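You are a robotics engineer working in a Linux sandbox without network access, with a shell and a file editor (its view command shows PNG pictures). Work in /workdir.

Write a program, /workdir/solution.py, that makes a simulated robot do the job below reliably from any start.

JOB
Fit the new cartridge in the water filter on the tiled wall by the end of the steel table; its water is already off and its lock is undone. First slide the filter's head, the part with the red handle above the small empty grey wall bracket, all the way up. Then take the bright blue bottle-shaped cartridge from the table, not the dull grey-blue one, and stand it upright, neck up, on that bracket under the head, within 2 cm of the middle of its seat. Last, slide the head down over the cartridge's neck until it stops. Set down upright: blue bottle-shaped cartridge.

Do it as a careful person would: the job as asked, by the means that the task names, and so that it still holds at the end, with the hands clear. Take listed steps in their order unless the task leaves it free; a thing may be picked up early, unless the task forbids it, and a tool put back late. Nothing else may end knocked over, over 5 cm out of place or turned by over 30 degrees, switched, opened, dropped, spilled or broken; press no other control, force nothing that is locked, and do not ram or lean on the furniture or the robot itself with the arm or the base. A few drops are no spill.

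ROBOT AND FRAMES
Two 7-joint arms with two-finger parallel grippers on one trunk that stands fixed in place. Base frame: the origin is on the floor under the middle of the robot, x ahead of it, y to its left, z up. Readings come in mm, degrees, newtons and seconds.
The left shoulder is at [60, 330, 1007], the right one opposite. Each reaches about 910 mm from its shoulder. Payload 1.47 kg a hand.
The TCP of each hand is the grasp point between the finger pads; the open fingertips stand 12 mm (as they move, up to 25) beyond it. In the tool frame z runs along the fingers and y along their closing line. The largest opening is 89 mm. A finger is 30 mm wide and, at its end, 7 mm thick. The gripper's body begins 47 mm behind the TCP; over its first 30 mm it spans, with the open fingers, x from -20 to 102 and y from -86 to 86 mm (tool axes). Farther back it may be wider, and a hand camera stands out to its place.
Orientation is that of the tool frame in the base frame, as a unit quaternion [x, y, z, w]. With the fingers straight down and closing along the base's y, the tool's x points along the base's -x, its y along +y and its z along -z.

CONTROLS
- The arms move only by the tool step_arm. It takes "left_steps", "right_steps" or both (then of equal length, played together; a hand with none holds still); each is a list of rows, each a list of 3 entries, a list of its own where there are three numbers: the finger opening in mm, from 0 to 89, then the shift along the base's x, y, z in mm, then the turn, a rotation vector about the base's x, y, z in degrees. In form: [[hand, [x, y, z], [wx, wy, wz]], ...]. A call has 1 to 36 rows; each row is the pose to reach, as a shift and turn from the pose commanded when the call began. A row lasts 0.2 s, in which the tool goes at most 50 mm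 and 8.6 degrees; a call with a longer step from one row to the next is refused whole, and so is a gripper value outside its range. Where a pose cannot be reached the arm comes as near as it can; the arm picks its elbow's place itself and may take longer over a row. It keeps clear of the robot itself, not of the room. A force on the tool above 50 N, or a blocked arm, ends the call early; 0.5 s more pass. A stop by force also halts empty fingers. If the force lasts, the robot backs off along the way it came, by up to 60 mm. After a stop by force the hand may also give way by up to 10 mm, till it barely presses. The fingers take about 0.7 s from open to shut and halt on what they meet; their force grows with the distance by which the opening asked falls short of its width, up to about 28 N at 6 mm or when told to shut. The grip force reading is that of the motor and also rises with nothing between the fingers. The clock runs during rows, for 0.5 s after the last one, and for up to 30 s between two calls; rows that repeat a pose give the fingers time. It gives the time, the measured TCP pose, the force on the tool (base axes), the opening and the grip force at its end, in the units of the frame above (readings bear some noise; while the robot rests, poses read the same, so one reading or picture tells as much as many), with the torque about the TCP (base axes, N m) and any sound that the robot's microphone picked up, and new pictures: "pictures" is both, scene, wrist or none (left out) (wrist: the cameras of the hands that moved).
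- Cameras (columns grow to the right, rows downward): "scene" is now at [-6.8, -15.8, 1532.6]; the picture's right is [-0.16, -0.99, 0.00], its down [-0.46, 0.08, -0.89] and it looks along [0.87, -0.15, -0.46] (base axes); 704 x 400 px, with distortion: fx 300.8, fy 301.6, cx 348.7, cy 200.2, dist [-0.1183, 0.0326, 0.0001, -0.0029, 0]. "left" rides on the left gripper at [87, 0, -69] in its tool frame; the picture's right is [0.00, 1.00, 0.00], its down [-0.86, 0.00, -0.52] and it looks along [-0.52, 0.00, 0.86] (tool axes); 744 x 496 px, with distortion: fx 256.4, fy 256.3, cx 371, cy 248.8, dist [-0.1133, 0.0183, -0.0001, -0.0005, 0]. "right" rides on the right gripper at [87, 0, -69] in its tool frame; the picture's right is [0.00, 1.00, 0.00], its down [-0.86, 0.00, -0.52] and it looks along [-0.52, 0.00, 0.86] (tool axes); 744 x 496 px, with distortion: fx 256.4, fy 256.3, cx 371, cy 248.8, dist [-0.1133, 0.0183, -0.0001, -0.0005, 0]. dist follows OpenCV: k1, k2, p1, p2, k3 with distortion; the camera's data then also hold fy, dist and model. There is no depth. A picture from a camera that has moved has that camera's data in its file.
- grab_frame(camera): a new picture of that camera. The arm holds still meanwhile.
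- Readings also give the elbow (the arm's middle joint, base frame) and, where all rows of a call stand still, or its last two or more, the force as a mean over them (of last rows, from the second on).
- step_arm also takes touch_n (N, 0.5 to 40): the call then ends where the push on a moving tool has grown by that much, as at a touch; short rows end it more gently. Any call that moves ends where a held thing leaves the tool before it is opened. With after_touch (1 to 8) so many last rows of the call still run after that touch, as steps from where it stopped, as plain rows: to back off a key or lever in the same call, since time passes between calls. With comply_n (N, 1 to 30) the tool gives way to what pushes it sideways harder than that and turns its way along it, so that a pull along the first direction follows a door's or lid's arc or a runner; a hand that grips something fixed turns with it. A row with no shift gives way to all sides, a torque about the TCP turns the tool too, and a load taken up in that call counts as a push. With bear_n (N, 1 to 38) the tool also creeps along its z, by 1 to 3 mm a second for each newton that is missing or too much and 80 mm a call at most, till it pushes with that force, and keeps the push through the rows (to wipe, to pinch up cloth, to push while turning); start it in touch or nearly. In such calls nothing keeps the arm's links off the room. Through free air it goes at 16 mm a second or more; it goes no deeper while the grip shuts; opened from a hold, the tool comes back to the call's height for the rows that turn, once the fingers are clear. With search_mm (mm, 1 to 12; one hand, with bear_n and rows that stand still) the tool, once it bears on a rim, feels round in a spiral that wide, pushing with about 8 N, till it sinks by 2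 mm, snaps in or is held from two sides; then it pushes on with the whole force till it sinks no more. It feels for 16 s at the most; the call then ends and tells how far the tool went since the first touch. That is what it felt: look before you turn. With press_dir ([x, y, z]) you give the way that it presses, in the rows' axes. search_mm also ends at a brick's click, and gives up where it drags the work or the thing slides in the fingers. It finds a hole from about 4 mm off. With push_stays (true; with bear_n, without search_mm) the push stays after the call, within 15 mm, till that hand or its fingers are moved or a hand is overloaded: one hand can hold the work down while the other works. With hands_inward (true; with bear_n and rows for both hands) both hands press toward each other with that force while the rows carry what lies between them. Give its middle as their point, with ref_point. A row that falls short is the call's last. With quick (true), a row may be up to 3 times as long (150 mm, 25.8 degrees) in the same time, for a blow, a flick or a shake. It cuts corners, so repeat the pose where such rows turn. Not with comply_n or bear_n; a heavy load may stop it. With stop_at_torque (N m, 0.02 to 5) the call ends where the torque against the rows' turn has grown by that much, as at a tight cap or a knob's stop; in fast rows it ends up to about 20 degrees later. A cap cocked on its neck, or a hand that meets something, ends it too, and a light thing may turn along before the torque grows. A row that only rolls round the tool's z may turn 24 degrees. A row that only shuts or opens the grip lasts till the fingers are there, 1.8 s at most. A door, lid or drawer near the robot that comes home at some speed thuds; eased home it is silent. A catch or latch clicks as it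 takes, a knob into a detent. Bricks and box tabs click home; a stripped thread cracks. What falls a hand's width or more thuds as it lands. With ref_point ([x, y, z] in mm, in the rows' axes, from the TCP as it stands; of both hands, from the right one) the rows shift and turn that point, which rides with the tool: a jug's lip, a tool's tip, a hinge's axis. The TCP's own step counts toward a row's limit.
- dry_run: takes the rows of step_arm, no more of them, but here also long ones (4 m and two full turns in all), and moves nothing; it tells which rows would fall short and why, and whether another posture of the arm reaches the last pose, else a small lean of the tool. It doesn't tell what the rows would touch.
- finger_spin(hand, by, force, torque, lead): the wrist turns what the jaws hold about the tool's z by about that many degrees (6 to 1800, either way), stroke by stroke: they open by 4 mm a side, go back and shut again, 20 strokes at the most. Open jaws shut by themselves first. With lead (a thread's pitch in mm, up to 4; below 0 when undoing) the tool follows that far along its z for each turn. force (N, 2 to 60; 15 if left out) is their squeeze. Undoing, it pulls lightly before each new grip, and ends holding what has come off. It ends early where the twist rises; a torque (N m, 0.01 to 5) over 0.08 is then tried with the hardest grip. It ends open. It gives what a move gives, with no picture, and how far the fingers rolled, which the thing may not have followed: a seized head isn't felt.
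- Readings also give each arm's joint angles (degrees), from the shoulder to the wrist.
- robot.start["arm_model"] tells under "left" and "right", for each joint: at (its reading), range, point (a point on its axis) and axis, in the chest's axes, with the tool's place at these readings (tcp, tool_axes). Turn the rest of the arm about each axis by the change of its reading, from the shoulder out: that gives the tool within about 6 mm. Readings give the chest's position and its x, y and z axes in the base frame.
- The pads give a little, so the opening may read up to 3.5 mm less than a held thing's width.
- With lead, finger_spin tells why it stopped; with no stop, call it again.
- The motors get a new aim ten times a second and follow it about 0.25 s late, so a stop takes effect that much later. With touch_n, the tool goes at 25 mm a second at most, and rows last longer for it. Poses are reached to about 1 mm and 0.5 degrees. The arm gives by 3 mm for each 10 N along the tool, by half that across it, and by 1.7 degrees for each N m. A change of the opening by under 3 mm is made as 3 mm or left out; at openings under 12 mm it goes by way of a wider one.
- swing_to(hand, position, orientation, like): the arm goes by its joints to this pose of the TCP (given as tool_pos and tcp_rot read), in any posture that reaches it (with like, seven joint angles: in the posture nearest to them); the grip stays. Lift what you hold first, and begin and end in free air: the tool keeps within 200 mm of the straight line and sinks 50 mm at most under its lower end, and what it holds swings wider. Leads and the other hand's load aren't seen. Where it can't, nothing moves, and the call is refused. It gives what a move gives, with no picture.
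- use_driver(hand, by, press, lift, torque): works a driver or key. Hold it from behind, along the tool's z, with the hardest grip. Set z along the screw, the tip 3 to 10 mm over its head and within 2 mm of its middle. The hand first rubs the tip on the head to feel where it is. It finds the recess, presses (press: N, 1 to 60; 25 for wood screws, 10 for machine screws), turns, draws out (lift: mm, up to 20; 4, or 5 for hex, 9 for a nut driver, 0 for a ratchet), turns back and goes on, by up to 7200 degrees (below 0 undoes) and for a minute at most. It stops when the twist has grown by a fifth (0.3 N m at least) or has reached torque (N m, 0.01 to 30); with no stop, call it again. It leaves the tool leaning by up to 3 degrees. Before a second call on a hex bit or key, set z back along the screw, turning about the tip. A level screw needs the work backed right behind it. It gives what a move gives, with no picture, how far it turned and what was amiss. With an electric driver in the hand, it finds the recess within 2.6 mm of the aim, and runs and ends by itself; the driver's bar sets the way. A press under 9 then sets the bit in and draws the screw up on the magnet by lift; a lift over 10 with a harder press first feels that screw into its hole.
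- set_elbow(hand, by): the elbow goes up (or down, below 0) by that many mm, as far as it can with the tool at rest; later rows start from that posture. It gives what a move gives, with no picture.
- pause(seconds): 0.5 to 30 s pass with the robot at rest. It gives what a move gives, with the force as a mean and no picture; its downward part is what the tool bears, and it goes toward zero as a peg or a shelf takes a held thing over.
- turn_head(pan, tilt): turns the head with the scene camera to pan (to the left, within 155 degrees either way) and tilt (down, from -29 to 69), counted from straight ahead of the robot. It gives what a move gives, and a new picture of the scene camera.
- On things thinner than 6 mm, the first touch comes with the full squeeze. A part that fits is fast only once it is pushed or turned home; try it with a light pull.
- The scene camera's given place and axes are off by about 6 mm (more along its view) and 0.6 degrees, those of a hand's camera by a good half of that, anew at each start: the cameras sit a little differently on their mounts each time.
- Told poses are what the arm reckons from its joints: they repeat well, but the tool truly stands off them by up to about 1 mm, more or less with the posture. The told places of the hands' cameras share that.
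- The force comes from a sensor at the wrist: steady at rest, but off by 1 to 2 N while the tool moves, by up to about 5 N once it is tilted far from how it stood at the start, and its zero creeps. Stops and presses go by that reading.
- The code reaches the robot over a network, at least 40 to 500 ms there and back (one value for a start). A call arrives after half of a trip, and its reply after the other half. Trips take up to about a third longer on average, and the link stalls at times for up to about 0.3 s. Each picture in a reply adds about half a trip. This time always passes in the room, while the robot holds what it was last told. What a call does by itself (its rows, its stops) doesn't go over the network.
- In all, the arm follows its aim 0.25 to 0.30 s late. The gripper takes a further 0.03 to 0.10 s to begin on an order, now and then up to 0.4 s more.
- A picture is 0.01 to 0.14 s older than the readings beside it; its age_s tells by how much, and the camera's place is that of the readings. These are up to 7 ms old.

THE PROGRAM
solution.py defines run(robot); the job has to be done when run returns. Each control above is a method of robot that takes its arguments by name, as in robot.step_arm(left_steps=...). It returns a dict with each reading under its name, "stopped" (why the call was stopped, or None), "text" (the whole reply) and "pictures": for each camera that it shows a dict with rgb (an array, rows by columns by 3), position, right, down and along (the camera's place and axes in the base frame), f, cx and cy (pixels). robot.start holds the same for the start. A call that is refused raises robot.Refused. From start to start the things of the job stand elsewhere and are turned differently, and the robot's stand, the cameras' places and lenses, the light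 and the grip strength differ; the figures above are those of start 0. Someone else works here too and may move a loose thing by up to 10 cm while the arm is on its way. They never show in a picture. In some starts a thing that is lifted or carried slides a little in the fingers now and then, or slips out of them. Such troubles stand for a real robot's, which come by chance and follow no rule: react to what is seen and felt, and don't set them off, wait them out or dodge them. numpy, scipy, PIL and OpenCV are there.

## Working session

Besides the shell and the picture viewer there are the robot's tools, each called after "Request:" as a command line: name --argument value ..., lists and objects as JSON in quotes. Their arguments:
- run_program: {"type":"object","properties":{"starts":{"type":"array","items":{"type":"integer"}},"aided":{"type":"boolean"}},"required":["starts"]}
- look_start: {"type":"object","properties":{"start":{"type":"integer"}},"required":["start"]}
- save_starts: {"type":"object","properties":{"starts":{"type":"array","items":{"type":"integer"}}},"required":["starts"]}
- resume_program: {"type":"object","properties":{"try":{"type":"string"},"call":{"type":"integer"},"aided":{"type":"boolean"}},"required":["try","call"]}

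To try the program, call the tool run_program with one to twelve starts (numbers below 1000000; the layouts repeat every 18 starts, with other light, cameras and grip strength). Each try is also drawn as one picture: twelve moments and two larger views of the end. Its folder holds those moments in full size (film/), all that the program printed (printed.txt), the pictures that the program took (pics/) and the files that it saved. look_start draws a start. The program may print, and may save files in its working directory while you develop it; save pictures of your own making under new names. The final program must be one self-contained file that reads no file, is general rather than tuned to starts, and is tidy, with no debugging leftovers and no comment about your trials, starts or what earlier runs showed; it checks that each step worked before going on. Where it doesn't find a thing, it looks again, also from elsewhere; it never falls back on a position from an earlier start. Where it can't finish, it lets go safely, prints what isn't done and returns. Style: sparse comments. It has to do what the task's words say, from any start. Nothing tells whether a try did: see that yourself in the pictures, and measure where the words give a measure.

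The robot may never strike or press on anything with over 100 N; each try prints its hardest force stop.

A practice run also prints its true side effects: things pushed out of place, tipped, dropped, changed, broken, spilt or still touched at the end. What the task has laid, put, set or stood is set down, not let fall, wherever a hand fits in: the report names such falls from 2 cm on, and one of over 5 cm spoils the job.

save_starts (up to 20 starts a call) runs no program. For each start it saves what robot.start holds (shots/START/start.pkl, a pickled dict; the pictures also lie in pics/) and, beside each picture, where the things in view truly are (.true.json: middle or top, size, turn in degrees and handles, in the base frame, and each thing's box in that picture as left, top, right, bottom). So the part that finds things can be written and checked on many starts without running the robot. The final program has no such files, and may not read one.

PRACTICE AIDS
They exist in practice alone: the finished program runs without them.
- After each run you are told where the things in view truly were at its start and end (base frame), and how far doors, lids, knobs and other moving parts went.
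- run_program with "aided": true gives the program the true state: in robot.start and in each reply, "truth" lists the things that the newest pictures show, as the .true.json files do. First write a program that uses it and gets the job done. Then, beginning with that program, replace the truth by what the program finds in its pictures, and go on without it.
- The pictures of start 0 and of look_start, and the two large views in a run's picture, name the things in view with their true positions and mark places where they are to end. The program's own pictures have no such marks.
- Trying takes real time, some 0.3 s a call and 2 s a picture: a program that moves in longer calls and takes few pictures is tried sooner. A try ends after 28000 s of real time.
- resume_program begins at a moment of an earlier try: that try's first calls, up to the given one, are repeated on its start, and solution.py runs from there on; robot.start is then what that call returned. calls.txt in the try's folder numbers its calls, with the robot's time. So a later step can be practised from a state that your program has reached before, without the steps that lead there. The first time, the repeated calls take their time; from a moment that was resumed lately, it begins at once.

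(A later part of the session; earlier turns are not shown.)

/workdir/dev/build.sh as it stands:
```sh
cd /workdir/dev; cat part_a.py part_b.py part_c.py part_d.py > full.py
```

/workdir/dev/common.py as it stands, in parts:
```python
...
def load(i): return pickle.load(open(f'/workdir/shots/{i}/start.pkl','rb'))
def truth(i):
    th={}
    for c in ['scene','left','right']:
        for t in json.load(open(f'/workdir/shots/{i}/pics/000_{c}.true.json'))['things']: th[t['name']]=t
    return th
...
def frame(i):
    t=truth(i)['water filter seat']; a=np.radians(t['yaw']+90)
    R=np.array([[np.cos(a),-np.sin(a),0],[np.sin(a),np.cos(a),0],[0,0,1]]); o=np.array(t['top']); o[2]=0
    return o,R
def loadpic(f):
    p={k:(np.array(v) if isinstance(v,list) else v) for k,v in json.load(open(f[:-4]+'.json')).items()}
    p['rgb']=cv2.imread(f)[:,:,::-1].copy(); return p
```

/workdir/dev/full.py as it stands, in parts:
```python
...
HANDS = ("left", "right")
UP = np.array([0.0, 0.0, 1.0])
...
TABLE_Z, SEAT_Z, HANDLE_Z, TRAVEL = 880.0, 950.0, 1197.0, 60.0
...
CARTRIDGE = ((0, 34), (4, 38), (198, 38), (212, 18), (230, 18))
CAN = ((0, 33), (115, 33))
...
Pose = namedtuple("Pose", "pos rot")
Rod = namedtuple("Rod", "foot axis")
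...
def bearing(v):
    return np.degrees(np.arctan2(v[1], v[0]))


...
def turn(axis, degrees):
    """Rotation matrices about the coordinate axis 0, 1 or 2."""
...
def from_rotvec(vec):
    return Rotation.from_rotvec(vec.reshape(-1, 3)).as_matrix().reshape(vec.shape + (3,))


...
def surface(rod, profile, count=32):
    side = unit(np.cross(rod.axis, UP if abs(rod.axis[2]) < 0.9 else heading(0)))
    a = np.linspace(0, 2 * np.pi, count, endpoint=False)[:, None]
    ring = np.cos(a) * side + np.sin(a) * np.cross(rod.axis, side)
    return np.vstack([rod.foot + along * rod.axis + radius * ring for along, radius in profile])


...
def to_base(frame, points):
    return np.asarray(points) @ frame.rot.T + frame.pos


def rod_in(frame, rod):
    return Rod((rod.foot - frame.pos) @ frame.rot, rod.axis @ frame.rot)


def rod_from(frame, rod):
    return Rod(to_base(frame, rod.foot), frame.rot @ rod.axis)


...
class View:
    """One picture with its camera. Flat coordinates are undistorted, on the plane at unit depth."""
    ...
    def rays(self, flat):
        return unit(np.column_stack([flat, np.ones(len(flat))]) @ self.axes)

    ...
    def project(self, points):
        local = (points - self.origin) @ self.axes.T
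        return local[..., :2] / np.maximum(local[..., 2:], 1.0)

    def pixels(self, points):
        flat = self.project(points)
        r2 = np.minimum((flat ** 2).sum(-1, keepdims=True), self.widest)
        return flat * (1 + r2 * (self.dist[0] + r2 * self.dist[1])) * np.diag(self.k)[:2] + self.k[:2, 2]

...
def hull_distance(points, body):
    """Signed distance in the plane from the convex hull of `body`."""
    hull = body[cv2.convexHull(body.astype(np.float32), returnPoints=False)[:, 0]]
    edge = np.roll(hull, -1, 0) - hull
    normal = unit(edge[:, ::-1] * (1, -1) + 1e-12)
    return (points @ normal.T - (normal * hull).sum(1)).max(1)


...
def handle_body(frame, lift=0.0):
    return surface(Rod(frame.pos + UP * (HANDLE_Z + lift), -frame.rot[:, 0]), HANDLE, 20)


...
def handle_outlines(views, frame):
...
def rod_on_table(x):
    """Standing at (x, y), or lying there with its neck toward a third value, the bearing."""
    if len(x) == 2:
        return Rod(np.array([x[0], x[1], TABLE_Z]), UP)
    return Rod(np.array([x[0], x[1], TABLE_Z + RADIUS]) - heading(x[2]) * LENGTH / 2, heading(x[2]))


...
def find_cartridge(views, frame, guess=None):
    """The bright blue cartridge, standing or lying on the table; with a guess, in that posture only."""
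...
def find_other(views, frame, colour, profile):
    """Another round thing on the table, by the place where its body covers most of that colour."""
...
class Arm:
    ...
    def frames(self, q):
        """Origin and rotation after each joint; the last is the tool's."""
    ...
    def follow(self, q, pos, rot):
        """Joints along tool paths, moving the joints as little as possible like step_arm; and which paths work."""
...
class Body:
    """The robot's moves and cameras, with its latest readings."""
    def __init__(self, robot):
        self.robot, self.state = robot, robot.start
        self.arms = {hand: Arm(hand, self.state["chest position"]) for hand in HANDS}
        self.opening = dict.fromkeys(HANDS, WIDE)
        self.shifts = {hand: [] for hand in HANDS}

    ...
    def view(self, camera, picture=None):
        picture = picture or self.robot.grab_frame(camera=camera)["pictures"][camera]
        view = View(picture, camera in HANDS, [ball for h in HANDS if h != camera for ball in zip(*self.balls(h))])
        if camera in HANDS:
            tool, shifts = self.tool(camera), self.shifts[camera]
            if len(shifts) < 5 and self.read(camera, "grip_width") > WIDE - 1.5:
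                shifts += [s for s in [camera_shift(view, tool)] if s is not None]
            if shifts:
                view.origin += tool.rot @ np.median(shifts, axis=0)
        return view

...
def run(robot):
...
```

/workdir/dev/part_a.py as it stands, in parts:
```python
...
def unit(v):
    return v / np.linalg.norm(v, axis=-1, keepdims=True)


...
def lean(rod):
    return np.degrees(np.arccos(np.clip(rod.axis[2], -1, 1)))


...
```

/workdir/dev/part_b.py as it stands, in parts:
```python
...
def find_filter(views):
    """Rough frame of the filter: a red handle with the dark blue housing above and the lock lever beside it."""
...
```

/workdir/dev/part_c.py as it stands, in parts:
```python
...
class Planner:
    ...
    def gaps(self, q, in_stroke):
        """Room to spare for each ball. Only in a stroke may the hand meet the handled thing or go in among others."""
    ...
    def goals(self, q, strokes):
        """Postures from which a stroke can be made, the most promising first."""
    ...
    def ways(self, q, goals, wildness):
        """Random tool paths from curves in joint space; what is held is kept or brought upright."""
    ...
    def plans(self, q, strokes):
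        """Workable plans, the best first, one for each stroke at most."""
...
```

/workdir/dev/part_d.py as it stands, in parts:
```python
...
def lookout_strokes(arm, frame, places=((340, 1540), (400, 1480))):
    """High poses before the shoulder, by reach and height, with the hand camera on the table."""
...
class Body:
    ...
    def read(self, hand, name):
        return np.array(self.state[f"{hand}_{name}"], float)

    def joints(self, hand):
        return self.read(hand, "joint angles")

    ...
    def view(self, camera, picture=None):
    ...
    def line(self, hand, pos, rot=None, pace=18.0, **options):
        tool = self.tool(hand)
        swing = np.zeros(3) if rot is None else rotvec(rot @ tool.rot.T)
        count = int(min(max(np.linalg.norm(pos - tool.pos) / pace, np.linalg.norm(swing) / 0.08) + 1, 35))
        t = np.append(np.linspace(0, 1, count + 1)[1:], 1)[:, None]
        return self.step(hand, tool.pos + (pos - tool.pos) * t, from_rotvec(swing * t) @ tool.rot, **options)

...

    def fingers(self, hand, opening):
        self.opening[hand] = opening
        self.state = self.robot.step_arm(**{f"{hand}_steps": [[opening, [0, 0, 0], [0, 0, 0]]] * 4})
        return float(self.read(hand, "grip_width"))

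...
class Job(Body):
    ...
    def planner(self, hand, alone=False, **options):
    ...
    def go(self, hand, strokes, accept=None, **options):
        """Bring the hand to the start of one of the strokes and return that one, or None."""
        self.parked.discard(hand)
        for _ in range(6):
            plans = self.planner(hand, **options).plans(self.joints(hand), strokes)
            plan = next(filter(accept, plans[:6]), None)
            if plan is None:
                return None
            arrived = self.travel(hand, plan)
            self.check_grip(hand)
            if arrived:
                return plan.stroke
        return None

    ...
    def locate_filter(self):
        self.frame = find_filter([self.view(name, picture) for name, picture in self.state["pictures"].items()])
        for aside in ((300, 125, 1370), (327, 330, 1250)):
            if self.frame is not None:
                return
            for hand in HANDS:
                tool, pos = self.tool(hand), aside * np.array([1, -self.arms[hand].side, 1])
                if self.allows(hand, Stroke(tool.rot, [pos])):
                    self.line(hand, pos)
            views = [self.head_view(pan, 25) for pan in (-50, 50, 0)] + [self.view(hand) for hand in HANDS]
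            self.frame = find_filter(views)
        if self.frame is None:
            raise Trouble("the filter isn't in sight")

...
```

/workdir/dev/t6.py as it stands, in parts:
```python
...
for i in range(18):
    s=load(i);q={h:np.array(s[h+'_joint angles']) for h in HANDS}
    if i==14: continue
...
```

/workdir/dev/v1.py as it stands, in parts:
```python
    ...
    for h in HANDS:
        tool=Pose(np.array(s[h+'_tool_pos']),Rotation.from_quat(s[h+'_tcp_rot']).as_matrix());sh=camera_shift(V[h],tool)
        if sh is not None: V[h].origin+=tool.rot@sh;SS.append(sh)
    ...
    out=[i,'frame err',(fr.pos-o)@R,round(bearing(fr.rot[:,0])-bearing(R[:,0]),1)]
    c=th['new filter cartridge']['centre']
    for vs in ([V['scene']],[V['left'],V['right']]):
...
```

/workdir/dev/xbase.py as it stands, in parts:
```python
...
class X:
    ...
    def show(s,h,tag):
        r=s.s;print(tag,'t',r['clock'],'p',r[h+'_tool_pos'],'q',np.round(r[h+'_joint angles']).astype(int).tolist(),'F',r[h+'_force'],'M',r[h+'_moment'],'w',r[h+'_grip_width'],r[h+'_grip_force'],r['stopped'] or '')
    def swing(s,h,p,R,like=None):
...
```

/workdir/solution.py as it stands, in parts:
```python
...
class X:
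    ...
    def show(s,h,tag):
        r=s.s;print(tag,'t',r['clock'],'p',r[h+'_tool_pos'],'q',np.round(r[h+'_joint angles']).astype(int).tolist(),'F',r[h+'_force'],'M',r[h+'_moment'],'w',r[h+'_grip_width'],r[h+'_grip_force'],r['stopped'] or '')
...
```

```bash
cd /workdir/dev; cat > fake.py <<'EOF'
import os; os.environ['OPENBLAS_NUM_THREADS']='1';os.environ['OMP_NUM_THREADS']='1'
import sys,time,pickle,numpy as np
import full as S
from full import *
from common import load,truth,frame
np.set_printoptions(precision=0,suppress=True,linewidth=170)
class Refused(Exception): pass
class Fake:
    Refused=Refused
    def __init__(s,st,F,rod,others):
        s.F,s.rod,s.others=F,rod,others;s.lift=0;s.held=None;s.onh=None
        s.A={h:Arm(h,st['chest position']) for h in HANDS};s.q={h:np.array(st[h+'_joint angles']) for h in HANDS}
        s.w={h:89. for h in HANDS};s.chest=st['chest position'];s.n=0;s.rows=0;s.log=[];s.start=s.state();s.fail=0
    def tool(s,h): return s.A[h].frames(s.q[h])[6]
    def state(s,stopped=None):
        d={'chest position':s.chest,'stopped':stopped,'pictures':{'scene':1}}
        for h in HANDS:
            t=s.tool(h);f=np.zeros(3)
            if s.held and s.held[0]==h and s.rod.foot[2]>(953 if np.linalg.norm((s.rod.foot-s.F.pos)[:2])<50 else 883 if s.rod.axis[2]>.9 else 921): f[2]=-9
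            d.update({h+'_tool_pos':t.pos,h+'_tcp_rot':Rotation.from_matrix(t.rot).as_quat(),h+'_joint angles':s.q[h],h+'_grip_width':s.w[h],h+'_force':f})
        return d
    def turn_head(s,**k): return s.state()
    def step_arm(s,touch_n=None,**k):
        (key,rows),=k.items();h=key[:-6];t=s.tool(h);s.n+=1;s.rows+=len(rows);assert len(rows)<=36
        P=np.array([r[1] for r in rows],float);Wv=np.radians([r[2] for r in rows]);stopped=None
        assert np.linalg.norm(np.diff(np.vstack([[0,0,0],P]),axis=0),axis=1).max()<=50
        for p,w in zip(P,Wv):
            j,ok=s.A[h].follow(s.q[h],(t.pos+p)[None,None].repeat(2,1),(from_rotvec(w)@t.rot)[None,None].repeat(2,1))
            if not ok[0]:
                s.fail+=1
                if not j[0,-1].any(): j[0,-1]=j[0,0]
            s.q[h]=j[0,-1];n=s.tool(h)
            if s.held and s.held[0]==h:
                s.rod=rod_from(n,s.held[1])
                if touch_n and p[2]<-1 and s.state()[h+'_force'][2]==0: stopped='touch';break
            if s.onh==h:
                s.lift=np.clip(n.pos[2]-HANDLE_Z,0,60)
                if touch_n and abs(n.pos[2]-HANDLE_Z-30)>30.5: stopped='touch';break
        o=rows[-1][0];n=s.tool(h)
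        if o==0 and s.w[h]>50 and not (s.held and s.held[0]==h):
            if n.pos[2]>1180: s.onh=h;s.w[h]=20
            else: s.held=(h,rod_in(n,s.rod));s.w[h]=75;s.log.append(h[0].upper()+'pick(h%.0f p%.0f)'%(-s.held[1].foot@s.held[1].axis,np.degrees(np.arcsin(-s.held[1].axis[2]))))
        elif o>0:
            s.w[h]=o
            if s.onh==h: s.onh=None;s.log.append(h[0].upper()+'head%.0f'%s.lift)
            if s.held and s.held[0]==h:
                s.held=None;l=(s.rod.foot-s.F.pos)@s.F.rot;s.log.append('put'+str(l[:2]))
                s.rod=Rod(np.append(s.rod.foot[:2],880 if l[2]<920 else 950),UP)
        return s.state(stopped)
def play(st,F,rod,others,name):
    R=Fake(st,F,rod,others)
    S.Body.view=lambda self,c,p=None:1
    S.find_filter=lambda v:F;S.refine_filter=lambda v,f:(F,R.lift);S.head_lift=lambda v,f,g:R.lift
    S.find_cartridge=lambda v,f,g=None:R.rod;S.track_cartridge=lambda v,g,s:R.rod;S.find_other=lambda v,f,c,p:others[c]
    t0=time.process_time();print(name,end=' ');S.run(R)
    print('    ',*R.log,'calls',R.n,'rows',R.rows,'kinfail',R.fail,'cpu %.0f'%(time.process_time()-t0),flush=True)
def layouts():
    try: return pickle.load(open('lay.pkl','rb'))
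    except OSError: pass
    L={}
    for i in range(18):
        st=load(i);V=[View(p,c!='scene') for c,p in st['pictures'].items()]
        F=Pose(*frame(i)) if i!=14 else Pose(np.array([624,624,0.]),turn(2,45))
        c=np.array(truth(i)['new filter cartridge']['centre']);rod=find_cartridge(V,F)
        rod=Rod(c-rod.axis*115,rod.axis)
        oth={k:find_other(V,F,k,p) for k,p in(('dull',CARTRIDGE),('teal',CAN))}
        if oth['teal'] is None: oth['teal']=Rod(to_base(F,(-440,-587,880)),UP)
        st.pop('pictures');L[i]=(st,F,rod,oth)
    pickle.dump(L,open('lay.pkl','wb'));return L
if __name__=='__main__':
    L=layouts()
    for a in sys.argv[1:]:
        i=int(a);st,F,rod,oth=L[i%18]
        if i>=18:
            rng=np.random.default_rng(i)
            while True:
                m=np.array([rng.uniform(-510,-120),rng.uniform(-520,-320),0]);lying=rng.random()<.3
                r=rod_on_table(np.append(to_base(F,m)[:2],[rng.uniform(0,360)] if lying else []))
                pts=r.foot+r.axis*np.linspace(0,230,8)[:,None];l=(pts-F.pos)@F.rot
                if min(np.linalg.norm((pts-o.foot)[:,:2],axis=1).min() for o in oth.values())>(85 if lying else 110) and l[:,1].max()<-290 and l[:,0].min()>-550: break
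            rod=r;a=f'{a}(L{i%18} {m[:2]} {"lying %.0f"%bearing(r.axis) if lying else ""})'
        play(st,F,rod,oth,a)
EOF
python3 fake.py 0 && (python3 fake.py 1 2 3 4 5 6 7 8 > /tmp/f1.txt 2>&1 & python3 fake.py 9 10 11 12 13 14 15 16 17 > /tmp/f2.txt 2>&1; wait; cat /tmp/f1.txt /tmp/f2.txt)
```

```text
0 Done: the cartridge stands on the bracket and the head is down.
     Lhead60 Rpick(h130 p-0) put[-0. -0.] Rhead0 calls 46 rows 442 kinfail 0 cpu 9
1 Done: the cartridge stands on the bracket and the head is down.
     Lhead60 Lpick(h147 p12) put[ 0. -0.] Lhead0 calls 41 rows 393 kinfail 0 cpu 11
2 Done: the cartridge stands on the bracket and the head is down.
     Lhead60 Lpick(h147 p12) put[-0.  0.] Lhead0 calls 41 rows 382 kinfail 0 cpu 10
3 Stopped: too many tries failed. Not done: stand the cartridge on the bracket; slide the head down.
     Rhead60 Rpick(h121 p-10) put[-470. -345.] Rpick(h130 p0) put[-425. -345.] Rpick(h130 p-0) put[-425. -345.] Rpick(h130 p-0) put[-425. -345.] Rpick(h130 p0) put[-425. -345.] Rpick(h130 p-0) put[-425. -345.] Rpick(h130 p0) put[-425. -345.] Rpick(h147 p12) put[-425. -345.] calls 156 rows 1287 kinfail 0 cpu 69
4 Done: the cartridge stands on the bracket and the head is down.
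     Lhead60 Lpick(h147 p12) put[0. 0.] Lhead0 calls 41 rows 395 kinfail 0 cpu 10
5 Done: the cartridge stands on the bracket and the head is down.
     Lhead60 Lpick(h147 p12) put[-0.  0.] Lhead0 calls 41 rows 392 kinfail 0 cpu 9
6 Done: the cartridge stands on the bracket and the head is down.
     Lhead60 Rpick(h147 p12) put[ 0. -0.] Rhead0 calls 44 rows 422 kinfail 0 cpu 7
7 Done: the cartridge stands on the bracket and the head is down.
     Lhead60 Rpick(h147 p12) put[-0.  0.] Rhead0 calls 43 rows 404 kinfail 0 cpu 7
8 Done: the cartridge stands on the bracket and the head is down.
     Lhead60 Lpick(h147 p12) put[ 0. -0.] Lhead0 calls 42 rows 401 kinfail 0 cpu 8
9 Done: the cartridge stands on the bracket and the head is down.
     Lhead60 Rpick(h132 p12) put[-470. -345.] Rpick(h130 p-0) put[-0.  0.] Rhead0 calls 60 rows 544 kinfail 0 cpu 23
10 Done: the cartridge stands on the bracket and the head is down.
     Rhead60 Rpick(h147 p12) put[ 0. -0.] Rhead0 calls 47 rows 459 kinfail 0 cpu 9
11 Done: the cartridge stands on the bracket and the head is down.
     Lhead60 Lpick(h147 p12) put[0. 0.] Lhead0 calls 43 rows 410 kinfail 0 cpu 8
12 Stopped: no arm has a clear way there. Not done: slide the head up; stand the cartridge on the bracket; slide the head down.
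     calls 0 rows 0 kinfail 0 cpu 2
13 Done: the cartridge stands on the bracket and the head is down.
     Lhead60 Lpick(h147 p12) put[0. 0.] Lhead0 calls 41 rows 381 kinfail 0 cpu 9
14 Done: the cartridge stands on the bracket and the head is down.
     Lhead60 Lpick(h147 p12) put[0. 0.] Lhead0 calls 44 rows 426 kinfail 0 cpu 9
15 Done: the cartridge stands on the bracket and the head is down.
     Rhead60 Rpick(h147 p12) put[ 0. -0.] Rhead0 calls 46 rows 451 kinfail 0 cpu 11
16 Done: the cartridge stands on the bracket and the head is down.
     Lhead60 Lpick(h147 p12) put[-0.  0.] Lhead0 calls 41 rows 397 kinfail 0 cpu 10
17 Done: the cartridge stands on the bracket and the head is down.
     Lhead60 Rpick(h130 p-0) put[-470. -345.] Lpick(h130 p-0) put[0. 0.] Lhead0 calls 63 rows 611 kinfail 0 cpu 13
```

```bash
cd /workdir/dev; cat > d1.py <<'EOF'
from fake import *
L=layouts()
for i in (0,3,12,10,15):
    st,F,rod,oth=L[i];R=Fake(st,F,rod,oth);J=Job(R);J.frame=F
    for h in HANDS:
        P=J.planner(h);q=J.joints(h);g=P.gaps(q[None],False)[0]
        ss=lookout_strokes(J.arms[h],F);pairs=P.goals(q,ss)
        print(i,h,q,'gap',g.min().round(),g.argmin()+3,'goals',len(pairs),[p[1] for p in pairs[:1]],'plans',len(P.plans(q,ss)))
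        if pairs:
            pos,rot=P.ways(q,np.array([pairs[k%len(pairs)][1] for k in range(500)]),35);j,ok=P.arm.follow(q,pos,rot)
            print('     follow ok',ok.sum(),'died at',np.bincount((np.abs(j).sum(2)>0).sum(1)[~ok]))
EOF
python3 d1.py
```

```text
0 left [  33.    4.   10.   36.   -1.  140. -138.] gap 50.0 22 goals 184 [array([ -0., -12., -15.,  82.,  83., 101., -72.])] plans 12
     follow ok 153 died at [  0   0 270  12   4   0   1   0   0   1   1   0   0   1   0   1   0   1   1   0   1   2   6   3  10   8   9   4   4   4   3]
0 right [  31.    2.   10.   38.   -0.  139. -139.] gap 51.0 22 goals 157 [array([  2., -23., -20.,  78.,  28.,  76., -36.])] plans 8
     follow ok 186 died at [  0   0 271  20   8   4   0   0   0   1   0   1   1   0   0   1   0   1   0   1   0   0   0   0   0   0   0   1   0   1   1   2]
3 left [  42.   11.    0.   25.    0.  144. -138.] gap 44.0 22 goals 140 [array([ -5., -26.,  -2.,  89.,  58.,  76., -54.])] plans 0
     follow ok 0 died at [  0 500]
3 right [  38.   -1.    2.   43.    0.  138. -140.] gap 52.0 22 goals 345 [array([ 12., -14., -12.,  58., -10.,  90.,   6.])] plans 9
     follow ok 222 died at [  0   0 188  42  17   6   7   1   1   0   0   3   0   4   0   1   1   0   0   0   0   1   0   2   0   0   0   1   0   0   1   2]
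12 left [  36.   10.   11.   26.   -3.  143. -136.] gap 39.0 31 goals 117 [array([-91., -36.,  30.,  84., 106., 119., -60.])] plans 0
     follow ok 0 died at [  0 500]
12 right [  41.    6.    0.   33.    0.  141. -139.] gap 39.0 32 goals 295 [array([ 12., -13., -10.,  57., -15.,  92.,  12.])] plans 0
     follow ok 0 died at [  0 500]
10 left [-43. -35.  22. 100.  14. 113. 160.] gap 36.0 17 goals 34 [array([-99., -56.,  19.,  97., 112., 115., -48.])] plans 5
     follow ok 440 died at [0 0 8 0 0 0 0 1 4 1 0 4 1 1 1 1 0 1 1 5 2 4 4 1 2 2 2 1 1 0 3 9]
10 right [  41.   -8.   -3.   51.   -0.  137. -142.] gap 53.0 22 goals 310 [array([ 19., -10., -10.,  54., -27.,  97.,  24.])] plans 7
     follow ok 278 died at [ 0  0 52 68 32 12 12  7  4  1  0  6  1  1  2  3  2  0  1  0  2  2  2  1  2  0  2  1  0  1  1  4]
15 left [-43. -36.  22. 100.  14. 113. 161.] gap 35.0 17 goals 28 [array([-24., -35.,  11.,  96.,  61.,  68., -48.])] plans 4
     follow ok 429 died at [ 0  0  5  0  1  0  2  0  2  0  0  1  1  5  2  0  3  1  2  4 11 10  4  5  0  2  2  0  0  1  2  5]
15 right [  39.   -6.   -1.   48.   -0.  137. -142.] gap 53.0 22 goals 253 [array([ -1., -12.,  -1.,  57., -12.,  91.,  12.])] plans 7
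     follow ok 259 died at [ 0  0 83 50 26 19  8 11  5  2  2  4  1  3  1  1  1  0  0  2  1  2  3  2  1  3  1  2  2  1  1  3]
```

```bash
cd /workdir/dev; python3 - <<'EOF'
s=open('part_d.py').read()
s=s.replace('''    def fingers(self, hand, opening):''','''    def bend_elbow(self, hand):
        """Draw the wrist in where the arm is so straight that its motion can't be foreseen."""
        arm, q, tool = self.arms[hand], self.joints(hand), self.tool(hand)
        inward = arm.shoulder - arm.frames(q)[5].pos
        excess = np.linalg.norm(inward) - 620
        if excess > 5:
            self.line(hand, tool.pos + unit(inward) * excess, pace=4)
            if self.joints(hand)[3] < 30:
                self.state = self.robot.swing_to(hand=hand, position=self.tool(hand).pos.tolist(),
                                                 orientation=self.read(hand, "tcp_rot").tolist(),
                                                 like=[*q[:3], 57.0, *q[4:]])

    def fingers(self, hand, opening):''')
s=s.replace('''        self.parked.discard(hand)
        for _ in range(6):
''','''        self.parked.discard(hand)
        for _ in range(6):
''')
s=s.replace('''        self.frame = find_filter([self.view(name, picture) for name, picture in self.state["pictures"].items()])
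''','''        self.frame = find_filter([self.view(name, picture) for name, picture in self.state["pictures"].items()])
        for hand in HANDS:
            self.bend_elbow(hand)
''')
open('part_d.py','w').write(s)
EOF
sh build.sh; (python3 fake.py 3 12 9 $(seq 100 117) > /tmp/f1.txt 2>&1 & python3 fake.py 10 15 $(seq 118 135) > /tmp/f2.txt 2>&1; wait; cat /tmp/f1.txt /tmp/f2.txt | sed 's/Done: the cartridge stands on the bracket and the head is down./OK/' | paste - - | cut -c1-230)
```

```text
3 OK	     Lhead60 Rpick(h121 p-10) put[-470. -345.] Lpick(h130 p0) put[-0.  0.] Lhead0 calls 66 rows 636 kinfail 1 cpu 12
12 OK	     Lhead60 Rpick(h130 p0) put[-0. -0.] Rhead0 calls 46 rows 434 kinfail 0 cpu 7
9 OK	     Lhead60 Rpick(h147 p12) put[-470. -345.] Rpick(h130 p0) put[-0.  0.] Rhead0 calls 62 rows 563 kinfail 0 cpu 24
100(L10 [-184. -401.] lying 15) Stopped: no hand can get at the cartridge. Not done: stand the cartridge on the bracket; slide the head down.	     Rhead60 calls 21 rows 219 kinfail 0 cpu 3
101(L11 [-422. -359.] ) OK	     Lhead60 Lpick(h147 p12) put[ 0. -0.] Lhead0 calls 43 rows 405 kinfail 0 cpu 8
102(L12 [-448. -403.] ) OK	     Lhead60 Rpick(h130 p-0) put[0. 0.] Rhead0 calls 47 rows 458 kinfail 0 cpu 8
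103(L13 [-236. -432.] ) OK	     Lhead60 Lpick(h147 p12) put[-0.  0.] Lhead0 calls 42 rows 391 kinfail 0 cpu 8
104(L14 [-183. -382.] lying 45) Stopped: no hand can get at the cartridge. Not done: stand the cartridge on the bracket; slide the head down.	     Lhead60 calls 18 rows 185 kinfail 0 cpu 3
105(L15 [-261. -322.] lying -178) OK	     Rhead60 Rpick(h122 p-0) put[ 0. -0.] Rhead0 calls 49 rows 497 kinfail 0 cpu 7
106(L16 [-435. -456.] lying -131) OK	     Lhead60 Rpick(h125 p22) put[-335. -390.] Lpick(h147 p12) put[ 0. -0.] Lhead0 calls 61 rows 581 kinfail 0 cpu 14
107(L17 [-257. -424.] ) OK	     Lhead60 Rpick(h147 p12) put[-470. -345.] Lpick(h130 p-0) put[0. 0.] Lhead0 calls 63 rows 605 kinfail 0 cpu 13
108(L0 [-176. -394.] lying 126) OK	     Lhead60 Rpick(h124 p12) put[ 0. -0.] Rhead0 calls 47 rows 464 kinfail 0 cpu 7
109(L1 [-298. -352.] ) OK	     Lhead60 Lpick(h147 p12) put[0. 0.] Lhead0 calls 42 rows 384 kinfail 0 cpu 9
110(L2 [-314. -472.] ) OK	     Lhead60 Lpick(h147 p12) put[-0. -0.] Lhead0 calls 43 rows 410 kinfail 0 cpu 8
111(L3 [-132. -471.] lying 122) Stopped: no hand can get at the cartridge. Not done: stand the cartridge on the bracket; slide the head down.	     Lhead60 calls 21 rows 213 kinfail 1 cpu 3
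112(L4 [-465. -351.] ) OK	     Lhead60 Lpick(h130 p0) put[0. 0.] Lhead0 calls 42 rows 406 kinfail 0 cpu 9
113(L5 [-331. -320.] ) OK	     Lhead60 Lpick(h147 p12) put[0. 0.] Lhead0 calls 42 rows 387 kinfail 0 cpu 8
114(L6 [-226. -492.] ) OK	     Lhead60 Rpick(h147 p12) put[-0.  0.] Rhead0 calls 45 rows 435 kinfail 0 cpu 8
115(L7 [-236. -399.] ) OK	     Lhead60 Rpick(h130 p-0) put[ 0. -0.] Rhead0 calls 44 rows 422 kinfail 0 cpu 7
116(L8 [-443. -345.] ) OK	     Lhead60 Rpick(h132 p12) put[-0.  0.] Rhead0 calls 45 rows 425 kinfail 1 cpu 7
117(L9 [-369. -417.] ) OK	     Lhead60 Lpick(h147 p12) put[ 0. -0.] Lhead0 calls 47 rows 437 kinfail 0 cpu 15
10 OK	     Rhead60 Rpick(h147 p12) put[ 0. -0.] Rhead0 calls 48 rows 483 kinfail 0 cpu 7
15 OK	     Rhead60 Rpick(h130 p-0) put[ 0. -0.] Rhead0 calls 47 rows 452 kinfail 0 cpu 9
118(L10 [-148. -432.] ) OK	     Rhead60 Rpick(h147 p12) put[0. 0.] Rhead0 calls 46 rows 449 kinfail 0 cpu 8
119(L11 [-137. -374.] ) OK	     Lhead60 Lpick(h147 p12) put[0. 0.] Lhead0 calls 43 rows 407 kinfail 0 cpu 7
120(L12 [-285. -407.] ) OK	     Lhead60 Rpick(h147 p12) put[ 0. -0.] Rhead0 calls 46 rows 431 kinfail 0 cpu 7
121(L13 [-263. -460.] ) OK	     Lhead60 Lpick(h147 p12) put[0. 0.] Lhead0 calls 42 rows 394 kinfail 0 cpu 8
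122(L14 [-428. -355.] ) OK	     Lhead60 Lpick(h130 p-0) put[ 0. -0.] Lhead0 calls 43 rows 417 kinfail 0 cpu 9
123(L15 [-244. -509.] lying 66) OK	     Rhead60 Rpick(h122 p-0) put[0. 0.] Rhead0 calls 46 rows 466 kinfail 0 cpu 8
124(L16 [-204. -363.] ) OK	     Lhead60 Lpick(h147 p12) put[-0. -0.] Lhead0 calls 42 rows 396 kinfail 1 cpu 7
125(L17 [-178. -421.] ) OK	     Lhead60 Rpick(h147 p12) put[-470. -345.] Lpick(h130 p-0) put[-0.  0.] Lhead0 calls 64 rows 610 kinfail 0 cpu 12
126(L0 [-143. -414.] lying -79) Stopped: no hand can get at the cartridge. Not done: stand the cartridge on the bracket; slide the head down.	     Lhead60 calls 23 rows 225 kinfail 0 cpu 3
127(L1 [-387. -403.] ) OK	     Lhead60 Lpick(h147 p12) put[0. 0.] Lhead0 calls 42 rows 390 kinfail 0 cpu 8
128(L2 [-253. -426.] ) OK	     Lhead60 Lpick(h147 p12) put[0. 0.] Lhead0 calls 42 rows 404 kinfail 0 cpu 8
129(L3 [-360. -473.] ) OK	     Lhead60 Lpick(h147 p12) put[ 0. -0.] Lhead0 calls 50 rows 498 kinfail 1 cpu 7
130(L4 [-351. -369.] ) OK	     Lhead60 Lpick(h147 p12) put[0. 0.] Lhead0 calls 43 rows 410 kinfail 0 cpu 8
131(L5 [-258. -400.] ) OK	     Lhead60 Lpick(h147 p12) put[0. 0.] Lhead0 calls 43 rows 403 kinfail 0 cpu 9
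132(L6 [-454. -359.] ) OK	     Lhead60 Rpick(h130 p-0) put[0. 0.] Rhead0 calls 45 rows 441 kinfail 0 cpu 8
133(L7 [-130. -418.] ) OK	     Lhead60 Rpick(h147 p12) put[-0. -0.] Rhead0 calls 44 rows 413 kinfail 0 cpu 7
134(L8 [-206. -459.] ) OK	     Lhead60 Rpick(h147 p12) put[0. 0.] Rhead0 calls 46 rows 427 kinfail 1 cpu 6
135(L9 [-296. -464.] ) OK	     Lhead60 Rpick(h147 p12) put[-470. -345.] Rpick(h130 p0) put[ 0. -0.] Rhead0 calls 62 rows 563 kinfail 0 cpu 22
```

```bash
cd /workdir/dev; cat > dbg.py <<'EOF'


# ---- development logging
import time as _t
np.set_printoptions(precision=1, suppress=True, linewidth=200)
_T = {}
class _R:
    def __init__(s, r): s.r = r; s.start = r.start; s.Refused = r.Refused; s.n = 0; s.note(r.start)
    def note(s, rep):
        for t in rep.get("truth") or []: _T[t["name"]] = t
    def __getattr__(s, name):
        def f(**k):
            rep = getattr(s.r, name)(**k); s.n += 1; s.note(rep); _T["n"] = s.n
            if name == "step_arm":
                h = [x for x in k if x.endswith("_steps")][0][:-6]; rows = k[h + "_steps"]
                if _VERB or rep["stopped"] or "short" in rep["text"]:
                    print(f"    #{s.n} t{rep['clock']} {h[0]} n{len(rows)} d{np.array(rows[-1][1])} tn{k.get('touch_n')} p{rep[h+'_tool_pos']} F{rep[h+'_force']} w{rep[h+'_grip_width']}", (rep["stopped"] or "")[:110], "SHORT" if "short" in rep["text"] else "")
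            return rep
        return f
def _true_rod():
    t = _T.get("new filter cartridge")
    return t and (np.array(t["centre"]), t["tilt"])
def _err(rod):
    t = _true_rod()
    if rod is None: return None
    m = rod.foot + rod.axis * 115
    return f"mid{m} lean{lean(rod):.1f}" + (f" ERR{m - t[0]} tilt{t[1]}" if t else "")
def _wrap(name, show):
    g = globals(); f = g[name]
    def w(*a, **k):
        r = f(*a, **k); print(f"  #{_T.get('n')} {name}:", show(r, a)); return r
    g[name] = w
def _ferr(fr):
    t = _T.get("water filter seat")
    return f"{fr.pos[:2]} yaw {bearing(fr.rot[:,0]):.1f}" + (f" ERR{((fr.pos - t['top']) @ fr.rot)[:2]}" if t else "")
_wrap("find_filter", lambda r, a: r and _ferr(r))
_wrap("refine_filter", lambda r, a: r and (_ferr(r[0]), round(r[1], 1)))
_wrap("head_lift", lambda r, a: (r, _T.get("filter head", {}).get("now")))
_wrap("find_cartridge", lambda r, a: (len(a[0]), _err(r)))
_wrap("track_cartridge", lambda r, a: _err(r))
_wrap("camera_shift", lambda r, a: r)
_wrap("find_other", lambda r, a: (a[2], r and (rod_in(a[1], r).foot, r.axis[2])))
def _method(name, show=lambda r, a: ""):
    f = getattr(Job, name)
    def w(self, *a, **k):
        r = f(self, *a, **k); print(f"#{_T.get('n')} t{self.state['clock']} cpu{_t.process_time():.0f} {name}", *[x for x in a[:2] if isinstance(x, (str, float))], show(r, a)); return r
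    setattr(Job, name, w)
for _n in ("park", "take", "grip", "set_down", "put_on_table", "slide_head"): _method(_n)
for _n in ("travel", "push_to_stop", "put_on_seat", "sense_held", "allows"): _method(_n, lambda r, a: r)
_run = run
def run(robot):
    _run(_R(robot))
_VERB = True
EOF
cat > build.sh <<'EOF'
cd /workdir/dev; cat part_a.py part_b.py part_c.py part_d.py > full.py
case "$1" in
 dbg) cat full.py dbg.py > ../solution.py;;
 quiet) (cat full.py dbg.py; echo "_VERB = False") > ../solution.py;;
 final) cp full.py ../solution.py;;
esac
EOF
sh build.sh dbg
```

```text
(no output)
```

Request:
run_program --starts '[0]' --aided true

```text
start 0: the program ran to its end; ended at 172 s after 68 calls; force stops 0; side effects: none; picture: runs/007_start0/film.png
truly, at the start (base frame, mm): filter head middle [768.0, 100.0, 1205.0], slid to -0.0 (shut 0.0, open 60.0); new filter cartridge middle [562.0, -292.0, 995.0], turned -84.0 degrees; water filter seat top [782.0, 100.0, 950.0], turned -90.0 degrees; water filter flush button middle [725.0, 100.0, 1325.0], slid to -0.0 (shut 0.0, open 4.0)
truly, at the end (base frame, mm): filter head middle [768.0, 100.0, 1265.0], slid to 60.0 (shut 0.0, open 60.0); new filter cartridge middle [562.0, -292.0, 995.0], turned -84.0 degrees; water filter seat top [782.0, 100.0, 950.0], turned -90.0 degrees; water filter flush button middle [725.0, 100.0, 1325.0], slid to -0.0 (shut 0.0, open 4.0)
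truly, parts that move: filter head slides from 0 (shut) to 60 (open) mm: -0 at the start, -0 to 60 on the way, 60 at the end; water filter flush button slides from 0 (shut) to 4 (open) mm: -0 at the start, -0 to -0 on the way, -0 at the end; filter head lock turns from 0 (shut) to 90 (open) degrees: 90 at the start, 90 to 90 on the way, 90 at the end; water filter valve turns from 0 (shut) to 90 (open) degrees: -0 at the start, -0 to -0 on the way, -0 at the end
4, 1250.1] F[-3.6, 2.8, -23.0] w20.0  
#48 t122.8 cpu7 push_to_stop left 9.501695619355132 False
    #49 t125.5 l n4 d[0 0 0] tnNone p[706.6, 99.4, 1250.1] F[0.3, 0.1, 0.5] w52.4  
    #50 t128.0 l n9 d[-79.1   0.2   0. ] tnNone p[626.4, 99.8, 1265.5] F[0.4, 0.1, 0.6] w52.4  
    #51 t129.7 l n4 d[0 0 0] tnNone p[626.5, 99.9, 1265.6] F[0.3, 0.0, 0.5] w88.8  
  #52 head_lift: (np.float64(46.539351194271376), 60.0)
#52 t129.7 cpu8 park right 
    #53 t133.1 l n3 d[  1.   -0.3 -22.1] tnNone p[627.3, 99.6, 1244.1] F[0.0, 0.3, 0.8] w88.8  
#53 t133.1 cpu9 travel left True
  #54 head_lift: (np.float64(50.11083284585265), 60.0)
    #55 t134.5 l n2 d[0.2 0.  3. ] tnNone p[627.5, 99.9, 1246.7] F[0.2, 0.1, 0.5] w52.0  
    #56 t138.8 l n18 d[80.  -0.8  0.4] tn10 p[707.5, 98.9, 1246.8] F[0.6, 0.3, 0.5] w52.0  
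    #57 t140.7 l n4 d[0 0 0] tnNone p[707.5, 99.6, 1247.2] F[-1.3, 2.4, 1.0] w20.0  
    #58 t142.7 l n23 d[ 0.   0.  21.9] tn8.0 p[707.5, 99.6, 1247.2] F[-0.6, 3.3, 0.6] w20.0 stopped in row 7 (left hand): the force on the tool changed by as much as was asked; the commanded pose now li 
    #59 t146.1 l n23 d[ 0.   0.  21.9] tn13.6 p[707.5, 99.5, 1247.4] F[-0.6, 2.1, 0.8] w20.0 stopped in row 14 (left hand): the force on the tool changed by as much as was asked; the commanded pose now l 
    #60 t150.5 l n23 d[ 0.   0.  21.7] tn21.8 p[707.5, 99.6, 1248.0] F[-0.8, 2.0, 0.7] w20.0 stopped in row 19 (left hand): the force on the tool changed by as much as was asked; the commanded pose now l 
    #61 t155.7 l n23 d[ 0.   0.  21.1] tn39.7 p[706.9, 99.5, 1248.9] F[-8.2, 5.5, -26.1] w20.0  
    #62 t156.8 l n2 d[-0.9  0.4 -3.5] tnNone p[706.9, 99.5, 1248.8] F[-3.3, 2.9, -21.2] w20.0  
#62 t156.8 cpu10 push_to_stop left 9.889167154147344 False
    #63 t160.0 l n4 d[0 0 0] tnNone p[707.0, 99.5, 1248.8] F[0.4, 0.0, 0.5] w52.4  
    #64 t162.4 l n9 d[-79.5   0.1   0. ] tnNone p[626.8, 99.5, 1265.9] F[0.3, 0.4, 0.5] w52.4  
    #65 t164.3 l n4 d[0 0 0] tnNone p[626.8, 99.5, 1265.9] F[0.4, 0.2, 0.5] w88.8  
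  #66 head_lift: (np.float64(46.30381725900083), 60.0)
Stopped: the head doesn't reach its stop. Not done: slide the head up; stand the cartridge on the bracket; slide the head down.
    #67 t168.7 l n15 d[-173.3 -148.7  207.4] tnNone p[452.9, -48.4, 1473.3] F[0.6, 0.5, 0.0] w88.8  
    #68 t172.2 l n14 d[-73.2 262.1  66.7] tnNone p[379.4, 213.4, 1539.6] F[0.3, 0.2, -0.1] w88.8  
#68 t172.2 cpu10 travel left True
#68 t172.2 cpu10 park left 
#68 t172.2 cpu10 park right
```

```bash
cd /workdir; head -42 runs/007_start0/printed.txt | cut -c1-330; ls runs/007_start0/pics | grep png | tr '\n' ' '
```

```text
  #None camera_shift: [-3.6  1.7  6.6]
  #None camera_shift: [-2.1  2.6  6.2]
  #None find_filter: [767.3 101. ] yaw -0.4 ERR[-14.8   0.8]
    #1 t2.7 l n8 d[ -6.8   5.9 -22.9] tnNone p[288.1, 132.6, 1337.6] F[-0.1, 0.0, 0.1] w88.8  
    #2 t4.8 r n7 d[ -6.2  -5.3 -21.4] tnNone p[285.9, -136.1, 1339.6] F[0.0, -0.1, 0.1] w88.8  
    #3 t8.3 r n11 d[ 85.  -48.2  33.5] tnNone p[371.4, -184.3, 1372.7] F[0.7, -0.9, 0.1] w88.8  
    #4 t11.0 r n10 d[ 58.5 -87.1  50.6] tnNone p[429.5, -271.9, 1423.2] F[1.0, -1.9, 0.3] w88.8  
    #5 t13.7 r n10 d[  24.6 -127.6   56.8] tnNone p[453.8, -399.1, 1480.5] F[0.6, -2.7, 0.4] w88.8  
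#5 t13.7 cpu2 travel right True
#5 t13.7 cpu2 park right 
    #6 t17.4 l n13 d[  47.8 -231.3    6.2] tnNone p[335.6, -98.3, 1343.8] F[0.4, 0.1, -0.7] w88.8  
    #7 t20.4 l n12 d[148.5  59.6  19. ] tnNone p[484.5, -38.7, 1362.6] F[0.2, 0.1, -0.4] w88.8  
    #8 t23.5 l n12 d[  53.4  199.4 -125.6] tnNone p[537.0, 160.0, 1236.4] F[0.3, 0.0, 0.3] w88.8  
#8 t23.5 cpu2 travel left True
  #9 camera_shift: None
  #9 refine_filter: ('[800.8  92.9] yaw -0.4 ERR[18.8 -7. ]', np.float64(-13.3))
#9 t23.5 cpu2 park right 
    #10 t27.3 l n9 d[ 55.1 -33.1 -79.3] tnNone p[592.5, 126.8, 1158.0] F[0.0, 0.1, 0.4] w88.8  
    #11 t29.5 l n8 d[ 46.3 -32.8  25.7] tnNone p[638.7, 94.4, 1183.5] F[0.3, 0.2, 0.4] w88.8  
#11 t29.5 cpu3 travel left True
  #12 camera_shift: [-1.8  1.9  6.3]
  #12 refine_filter: ('[789.5  98.5] yaw -0.4 ERR[ 7.6 -1.4]', np.float64(-4.8))
  #12 head_lift: (np.float64(-9.19656578459729), -0.0)
    #13 t31.0 l n2 d[-11.2   5.2   4.3] tnNone p[627.7, 100.2, 1187.9] F[0.3, 0.0, 0.5] w52.0  
    #14 t35.0 l n17 d[79.8 -1.1 -0.1] tn10 p[707.8, 98.9, 1187.5] F[0.1, 0.2, 0.2] w52.0  
    #15 t36.9 l n4 d[0 0 0] tnNone p[707.7, 99.8, 1187.4] F[-0.2, 3.0, 0.3] w20.0  
    #16 t40.4 l n14 d[ 0.   0.  63.2] tn40 p[707.6, 99.8, 1229.2] F[-8.5, 6.9, -22.7] w20.0  
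    #17 t47.2 l n36 d[ 0.   0.  39.4] tn8.0 p[707.5, 99.5, 1249.5] F[-0.8, 3.9, 0.4] w20.0 stopped in row 31 (left hand): the force on the tool changed by as much as was asked; the commanded pose now l 
    #18 t52.1 l n21 d[ 0.   0.  19.1] tn36.9 p[707.4, 99.6, 1250.5] F[-7.5, 6.7, -20.1] w20.0  
    #19 t53.2 l n2 d[-0.9  0.5 -2.7] tnNone p[707.5, 99.6, 1250.4] F[-4.0, 5.0, -16.0] w20.0  
#19 t53.2 cpu3 push_to_stop left 69.1965657845974 False
    #20 t55.9 l n4 d[0 0 0] tnNone p[707.5, 99.6, 1250.5] F[0.5, 0.2, 0.3] w52.4  
    #21 t58.4 l n9 d[-80.   0.   0.] tnNone p[626.0, 99.7, 1266.3] F[0.3, 0.2, 0.3] w52.4  
    #22 t60.2 l n4 d[0 0 0] tnNone p[626.1, 99.7, 1266.2] F[0.6, 0.5, 0.4] w88.8  
  #23 camera_shift: [-1.4  2.3  6.1]
  #23 head_lift: (np.float64(46.1288772931899), 60.0)
#23 t60.2 cpu4 park right 
    #24 t63.2 l n3 d[  1.4  -0.1 -23.1] tnNone p[628.2, 100.0, 1242.7] F[0.3, 0.3, 0.5] w88.8  
#24 t63.2 cpu5 travel left True
  #25 camera_shift: [-1.6  2.1  6.4]
  #25 head_lift: (np.float64(49.3394463272231), 60.0)
    #26 t64.6 l n2 d[-0.7 -0.4  3.6] tnNone p[627.3, 99.2, 1246.5] F[0.4, 0.3, 0.5] w52.0  
000_left.png 000_right.png 000_scene.png 012_left.png 016_left.png 032_left.png 034_left.png 052_left.png 055_left.png 071_left.png 073_left.png 088_left.png 
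```

```bash
cd /workdir/dev; grep -m2 "stopped in" ../runs/007_start0/printed.txt | cut -c90-; cat > p3.py <<'EOF'
from common import *
import sys
from full import *
np.set_printoptions(precision=1,suppress=True,linewidth=170)
F=Pose(*frame(0));ims=[]
for n,lift in (('012',0),('016',0),('032',60)):
    v=View(loadpic(f'../runs/007_start0/pics/{n}_left.png'),True)
    CAM=np.array([[0,1,0],[-.857,0,-.515],[-.515,0,.857]]);R=(np.linalg.inv(CAM)@v.axes).T
    v.origin+=R@[-1.8,1.9,6.3]
    im=v.rgb[:,:,::-1].copy();c=v.pixels(handle_body(F,lift)).mean(0).astype(int);k=4
    im=cv2.resize(im[c[1]-70:c[1]+60,c[0]-55:c[0]+55],None,fx=k,fy=k,interpolation=cv2.INTER_CUBIC)
    def dots(P,col):
        for p in P: cv2.circle(im,tuple(int((a+.5)*k) for a in p-(c-(55,70))),1,col,-1)
    dots(v.pixels(handle_body(F,lift)),(0,255,0));o=handle_outlines([v],F)[0][1]
    dots(v.pixels(v.origin+v.rays(o)*100),(0,255,255));ims.append(im)
cv2.imwrite('/tmp/m.png',np.hstack(ims))
EOF
python3 p3.py
```

```text
0 stopped in row 31 (left hand): the force on the tool changed by as much as was asked; the commanded pose now l 
 stopped in row 8 (left hand): the force on the tool changed by as much as was asked; the commanded pose now li 
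```

View /tmp/m.png

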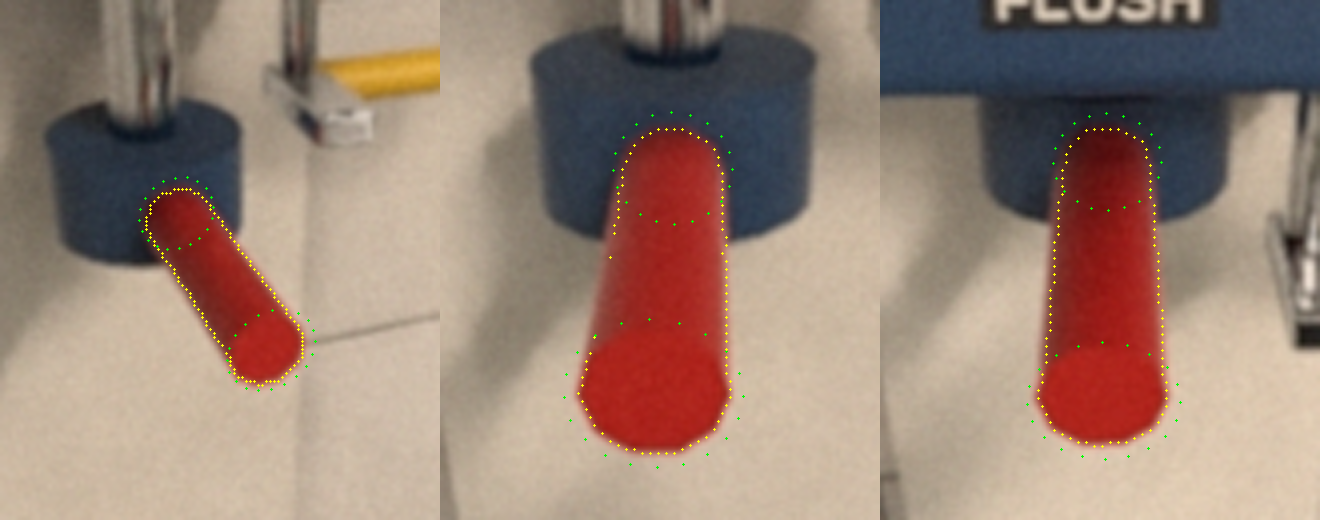

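```bash
cd /workdir/dev; cat > p4.py <<'EOF'
from common import *
import sys,glob
from full import *
np.set_printoptions(precision=2,suppress=True,linewidth=170)
F=Pose(*frame(0));D=[]
CAM=np.array([[0,1,0],[-.857,0,-.515],[-.515,0,.857]])
for r,n,lift in [('007',n,l) for n,l in (('012',0),('016',0),('032',60),('034',60))]+[('003',f'{n:03d}',0) for n in (4,5,6,7,8,9,11)]+[('003',f'{n:03d}',60) for n in (25,26,27)]:
    v=View(loadpic(f'../runs/{r}_start0/pics/{n}_left.png'),True);R=(np.linalg.inv(CAM)@v.axes).T
    o=handle_outlines([v],F)
    if o: D.append((v,o[0][1],R,lift))
def res(x,sep=False):
    out=[]
    for v,o,R,lift in D:
        b=surface(Rod(F.pos+UP*(HANDLE_Z+lift),-F.rot[:,0]),((x[0],x[2]),(x[1],x[2])),40)
        b=v.origin+(b-R@x[4:7]-v.origin)@from_rotvec(R@np.radians(x[7:10]))
        out.append(hull_distance(o,v.project(b))*v.f+x[3])
    return out if sep else np.concatenate(out+[x[7:10]*3])
r=least_squares(res,[28,102,10,.5,0,0,0,0,0,0],loss='cauchy');print(r.x,[round(np.abs(o).mean(),2) for o in res(r.x,True)])
EOF
python3 p4.py
```

```text
[ 27.75 101.4    9.78   1.11  -2.17   1.94   5.07  -0.31   0.31   0.42] [np.float64(0.41), np.float64(0.62), np.float64(0.38), np.float64(0.91), np.float64(0.7), np.float64(0.39), np.float64(0.78), np.float64(1.13), np.float64(0.78), np.float64(0.74), np.float64(0.56), np.float64(1.15), np.float64(6.72)]
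```

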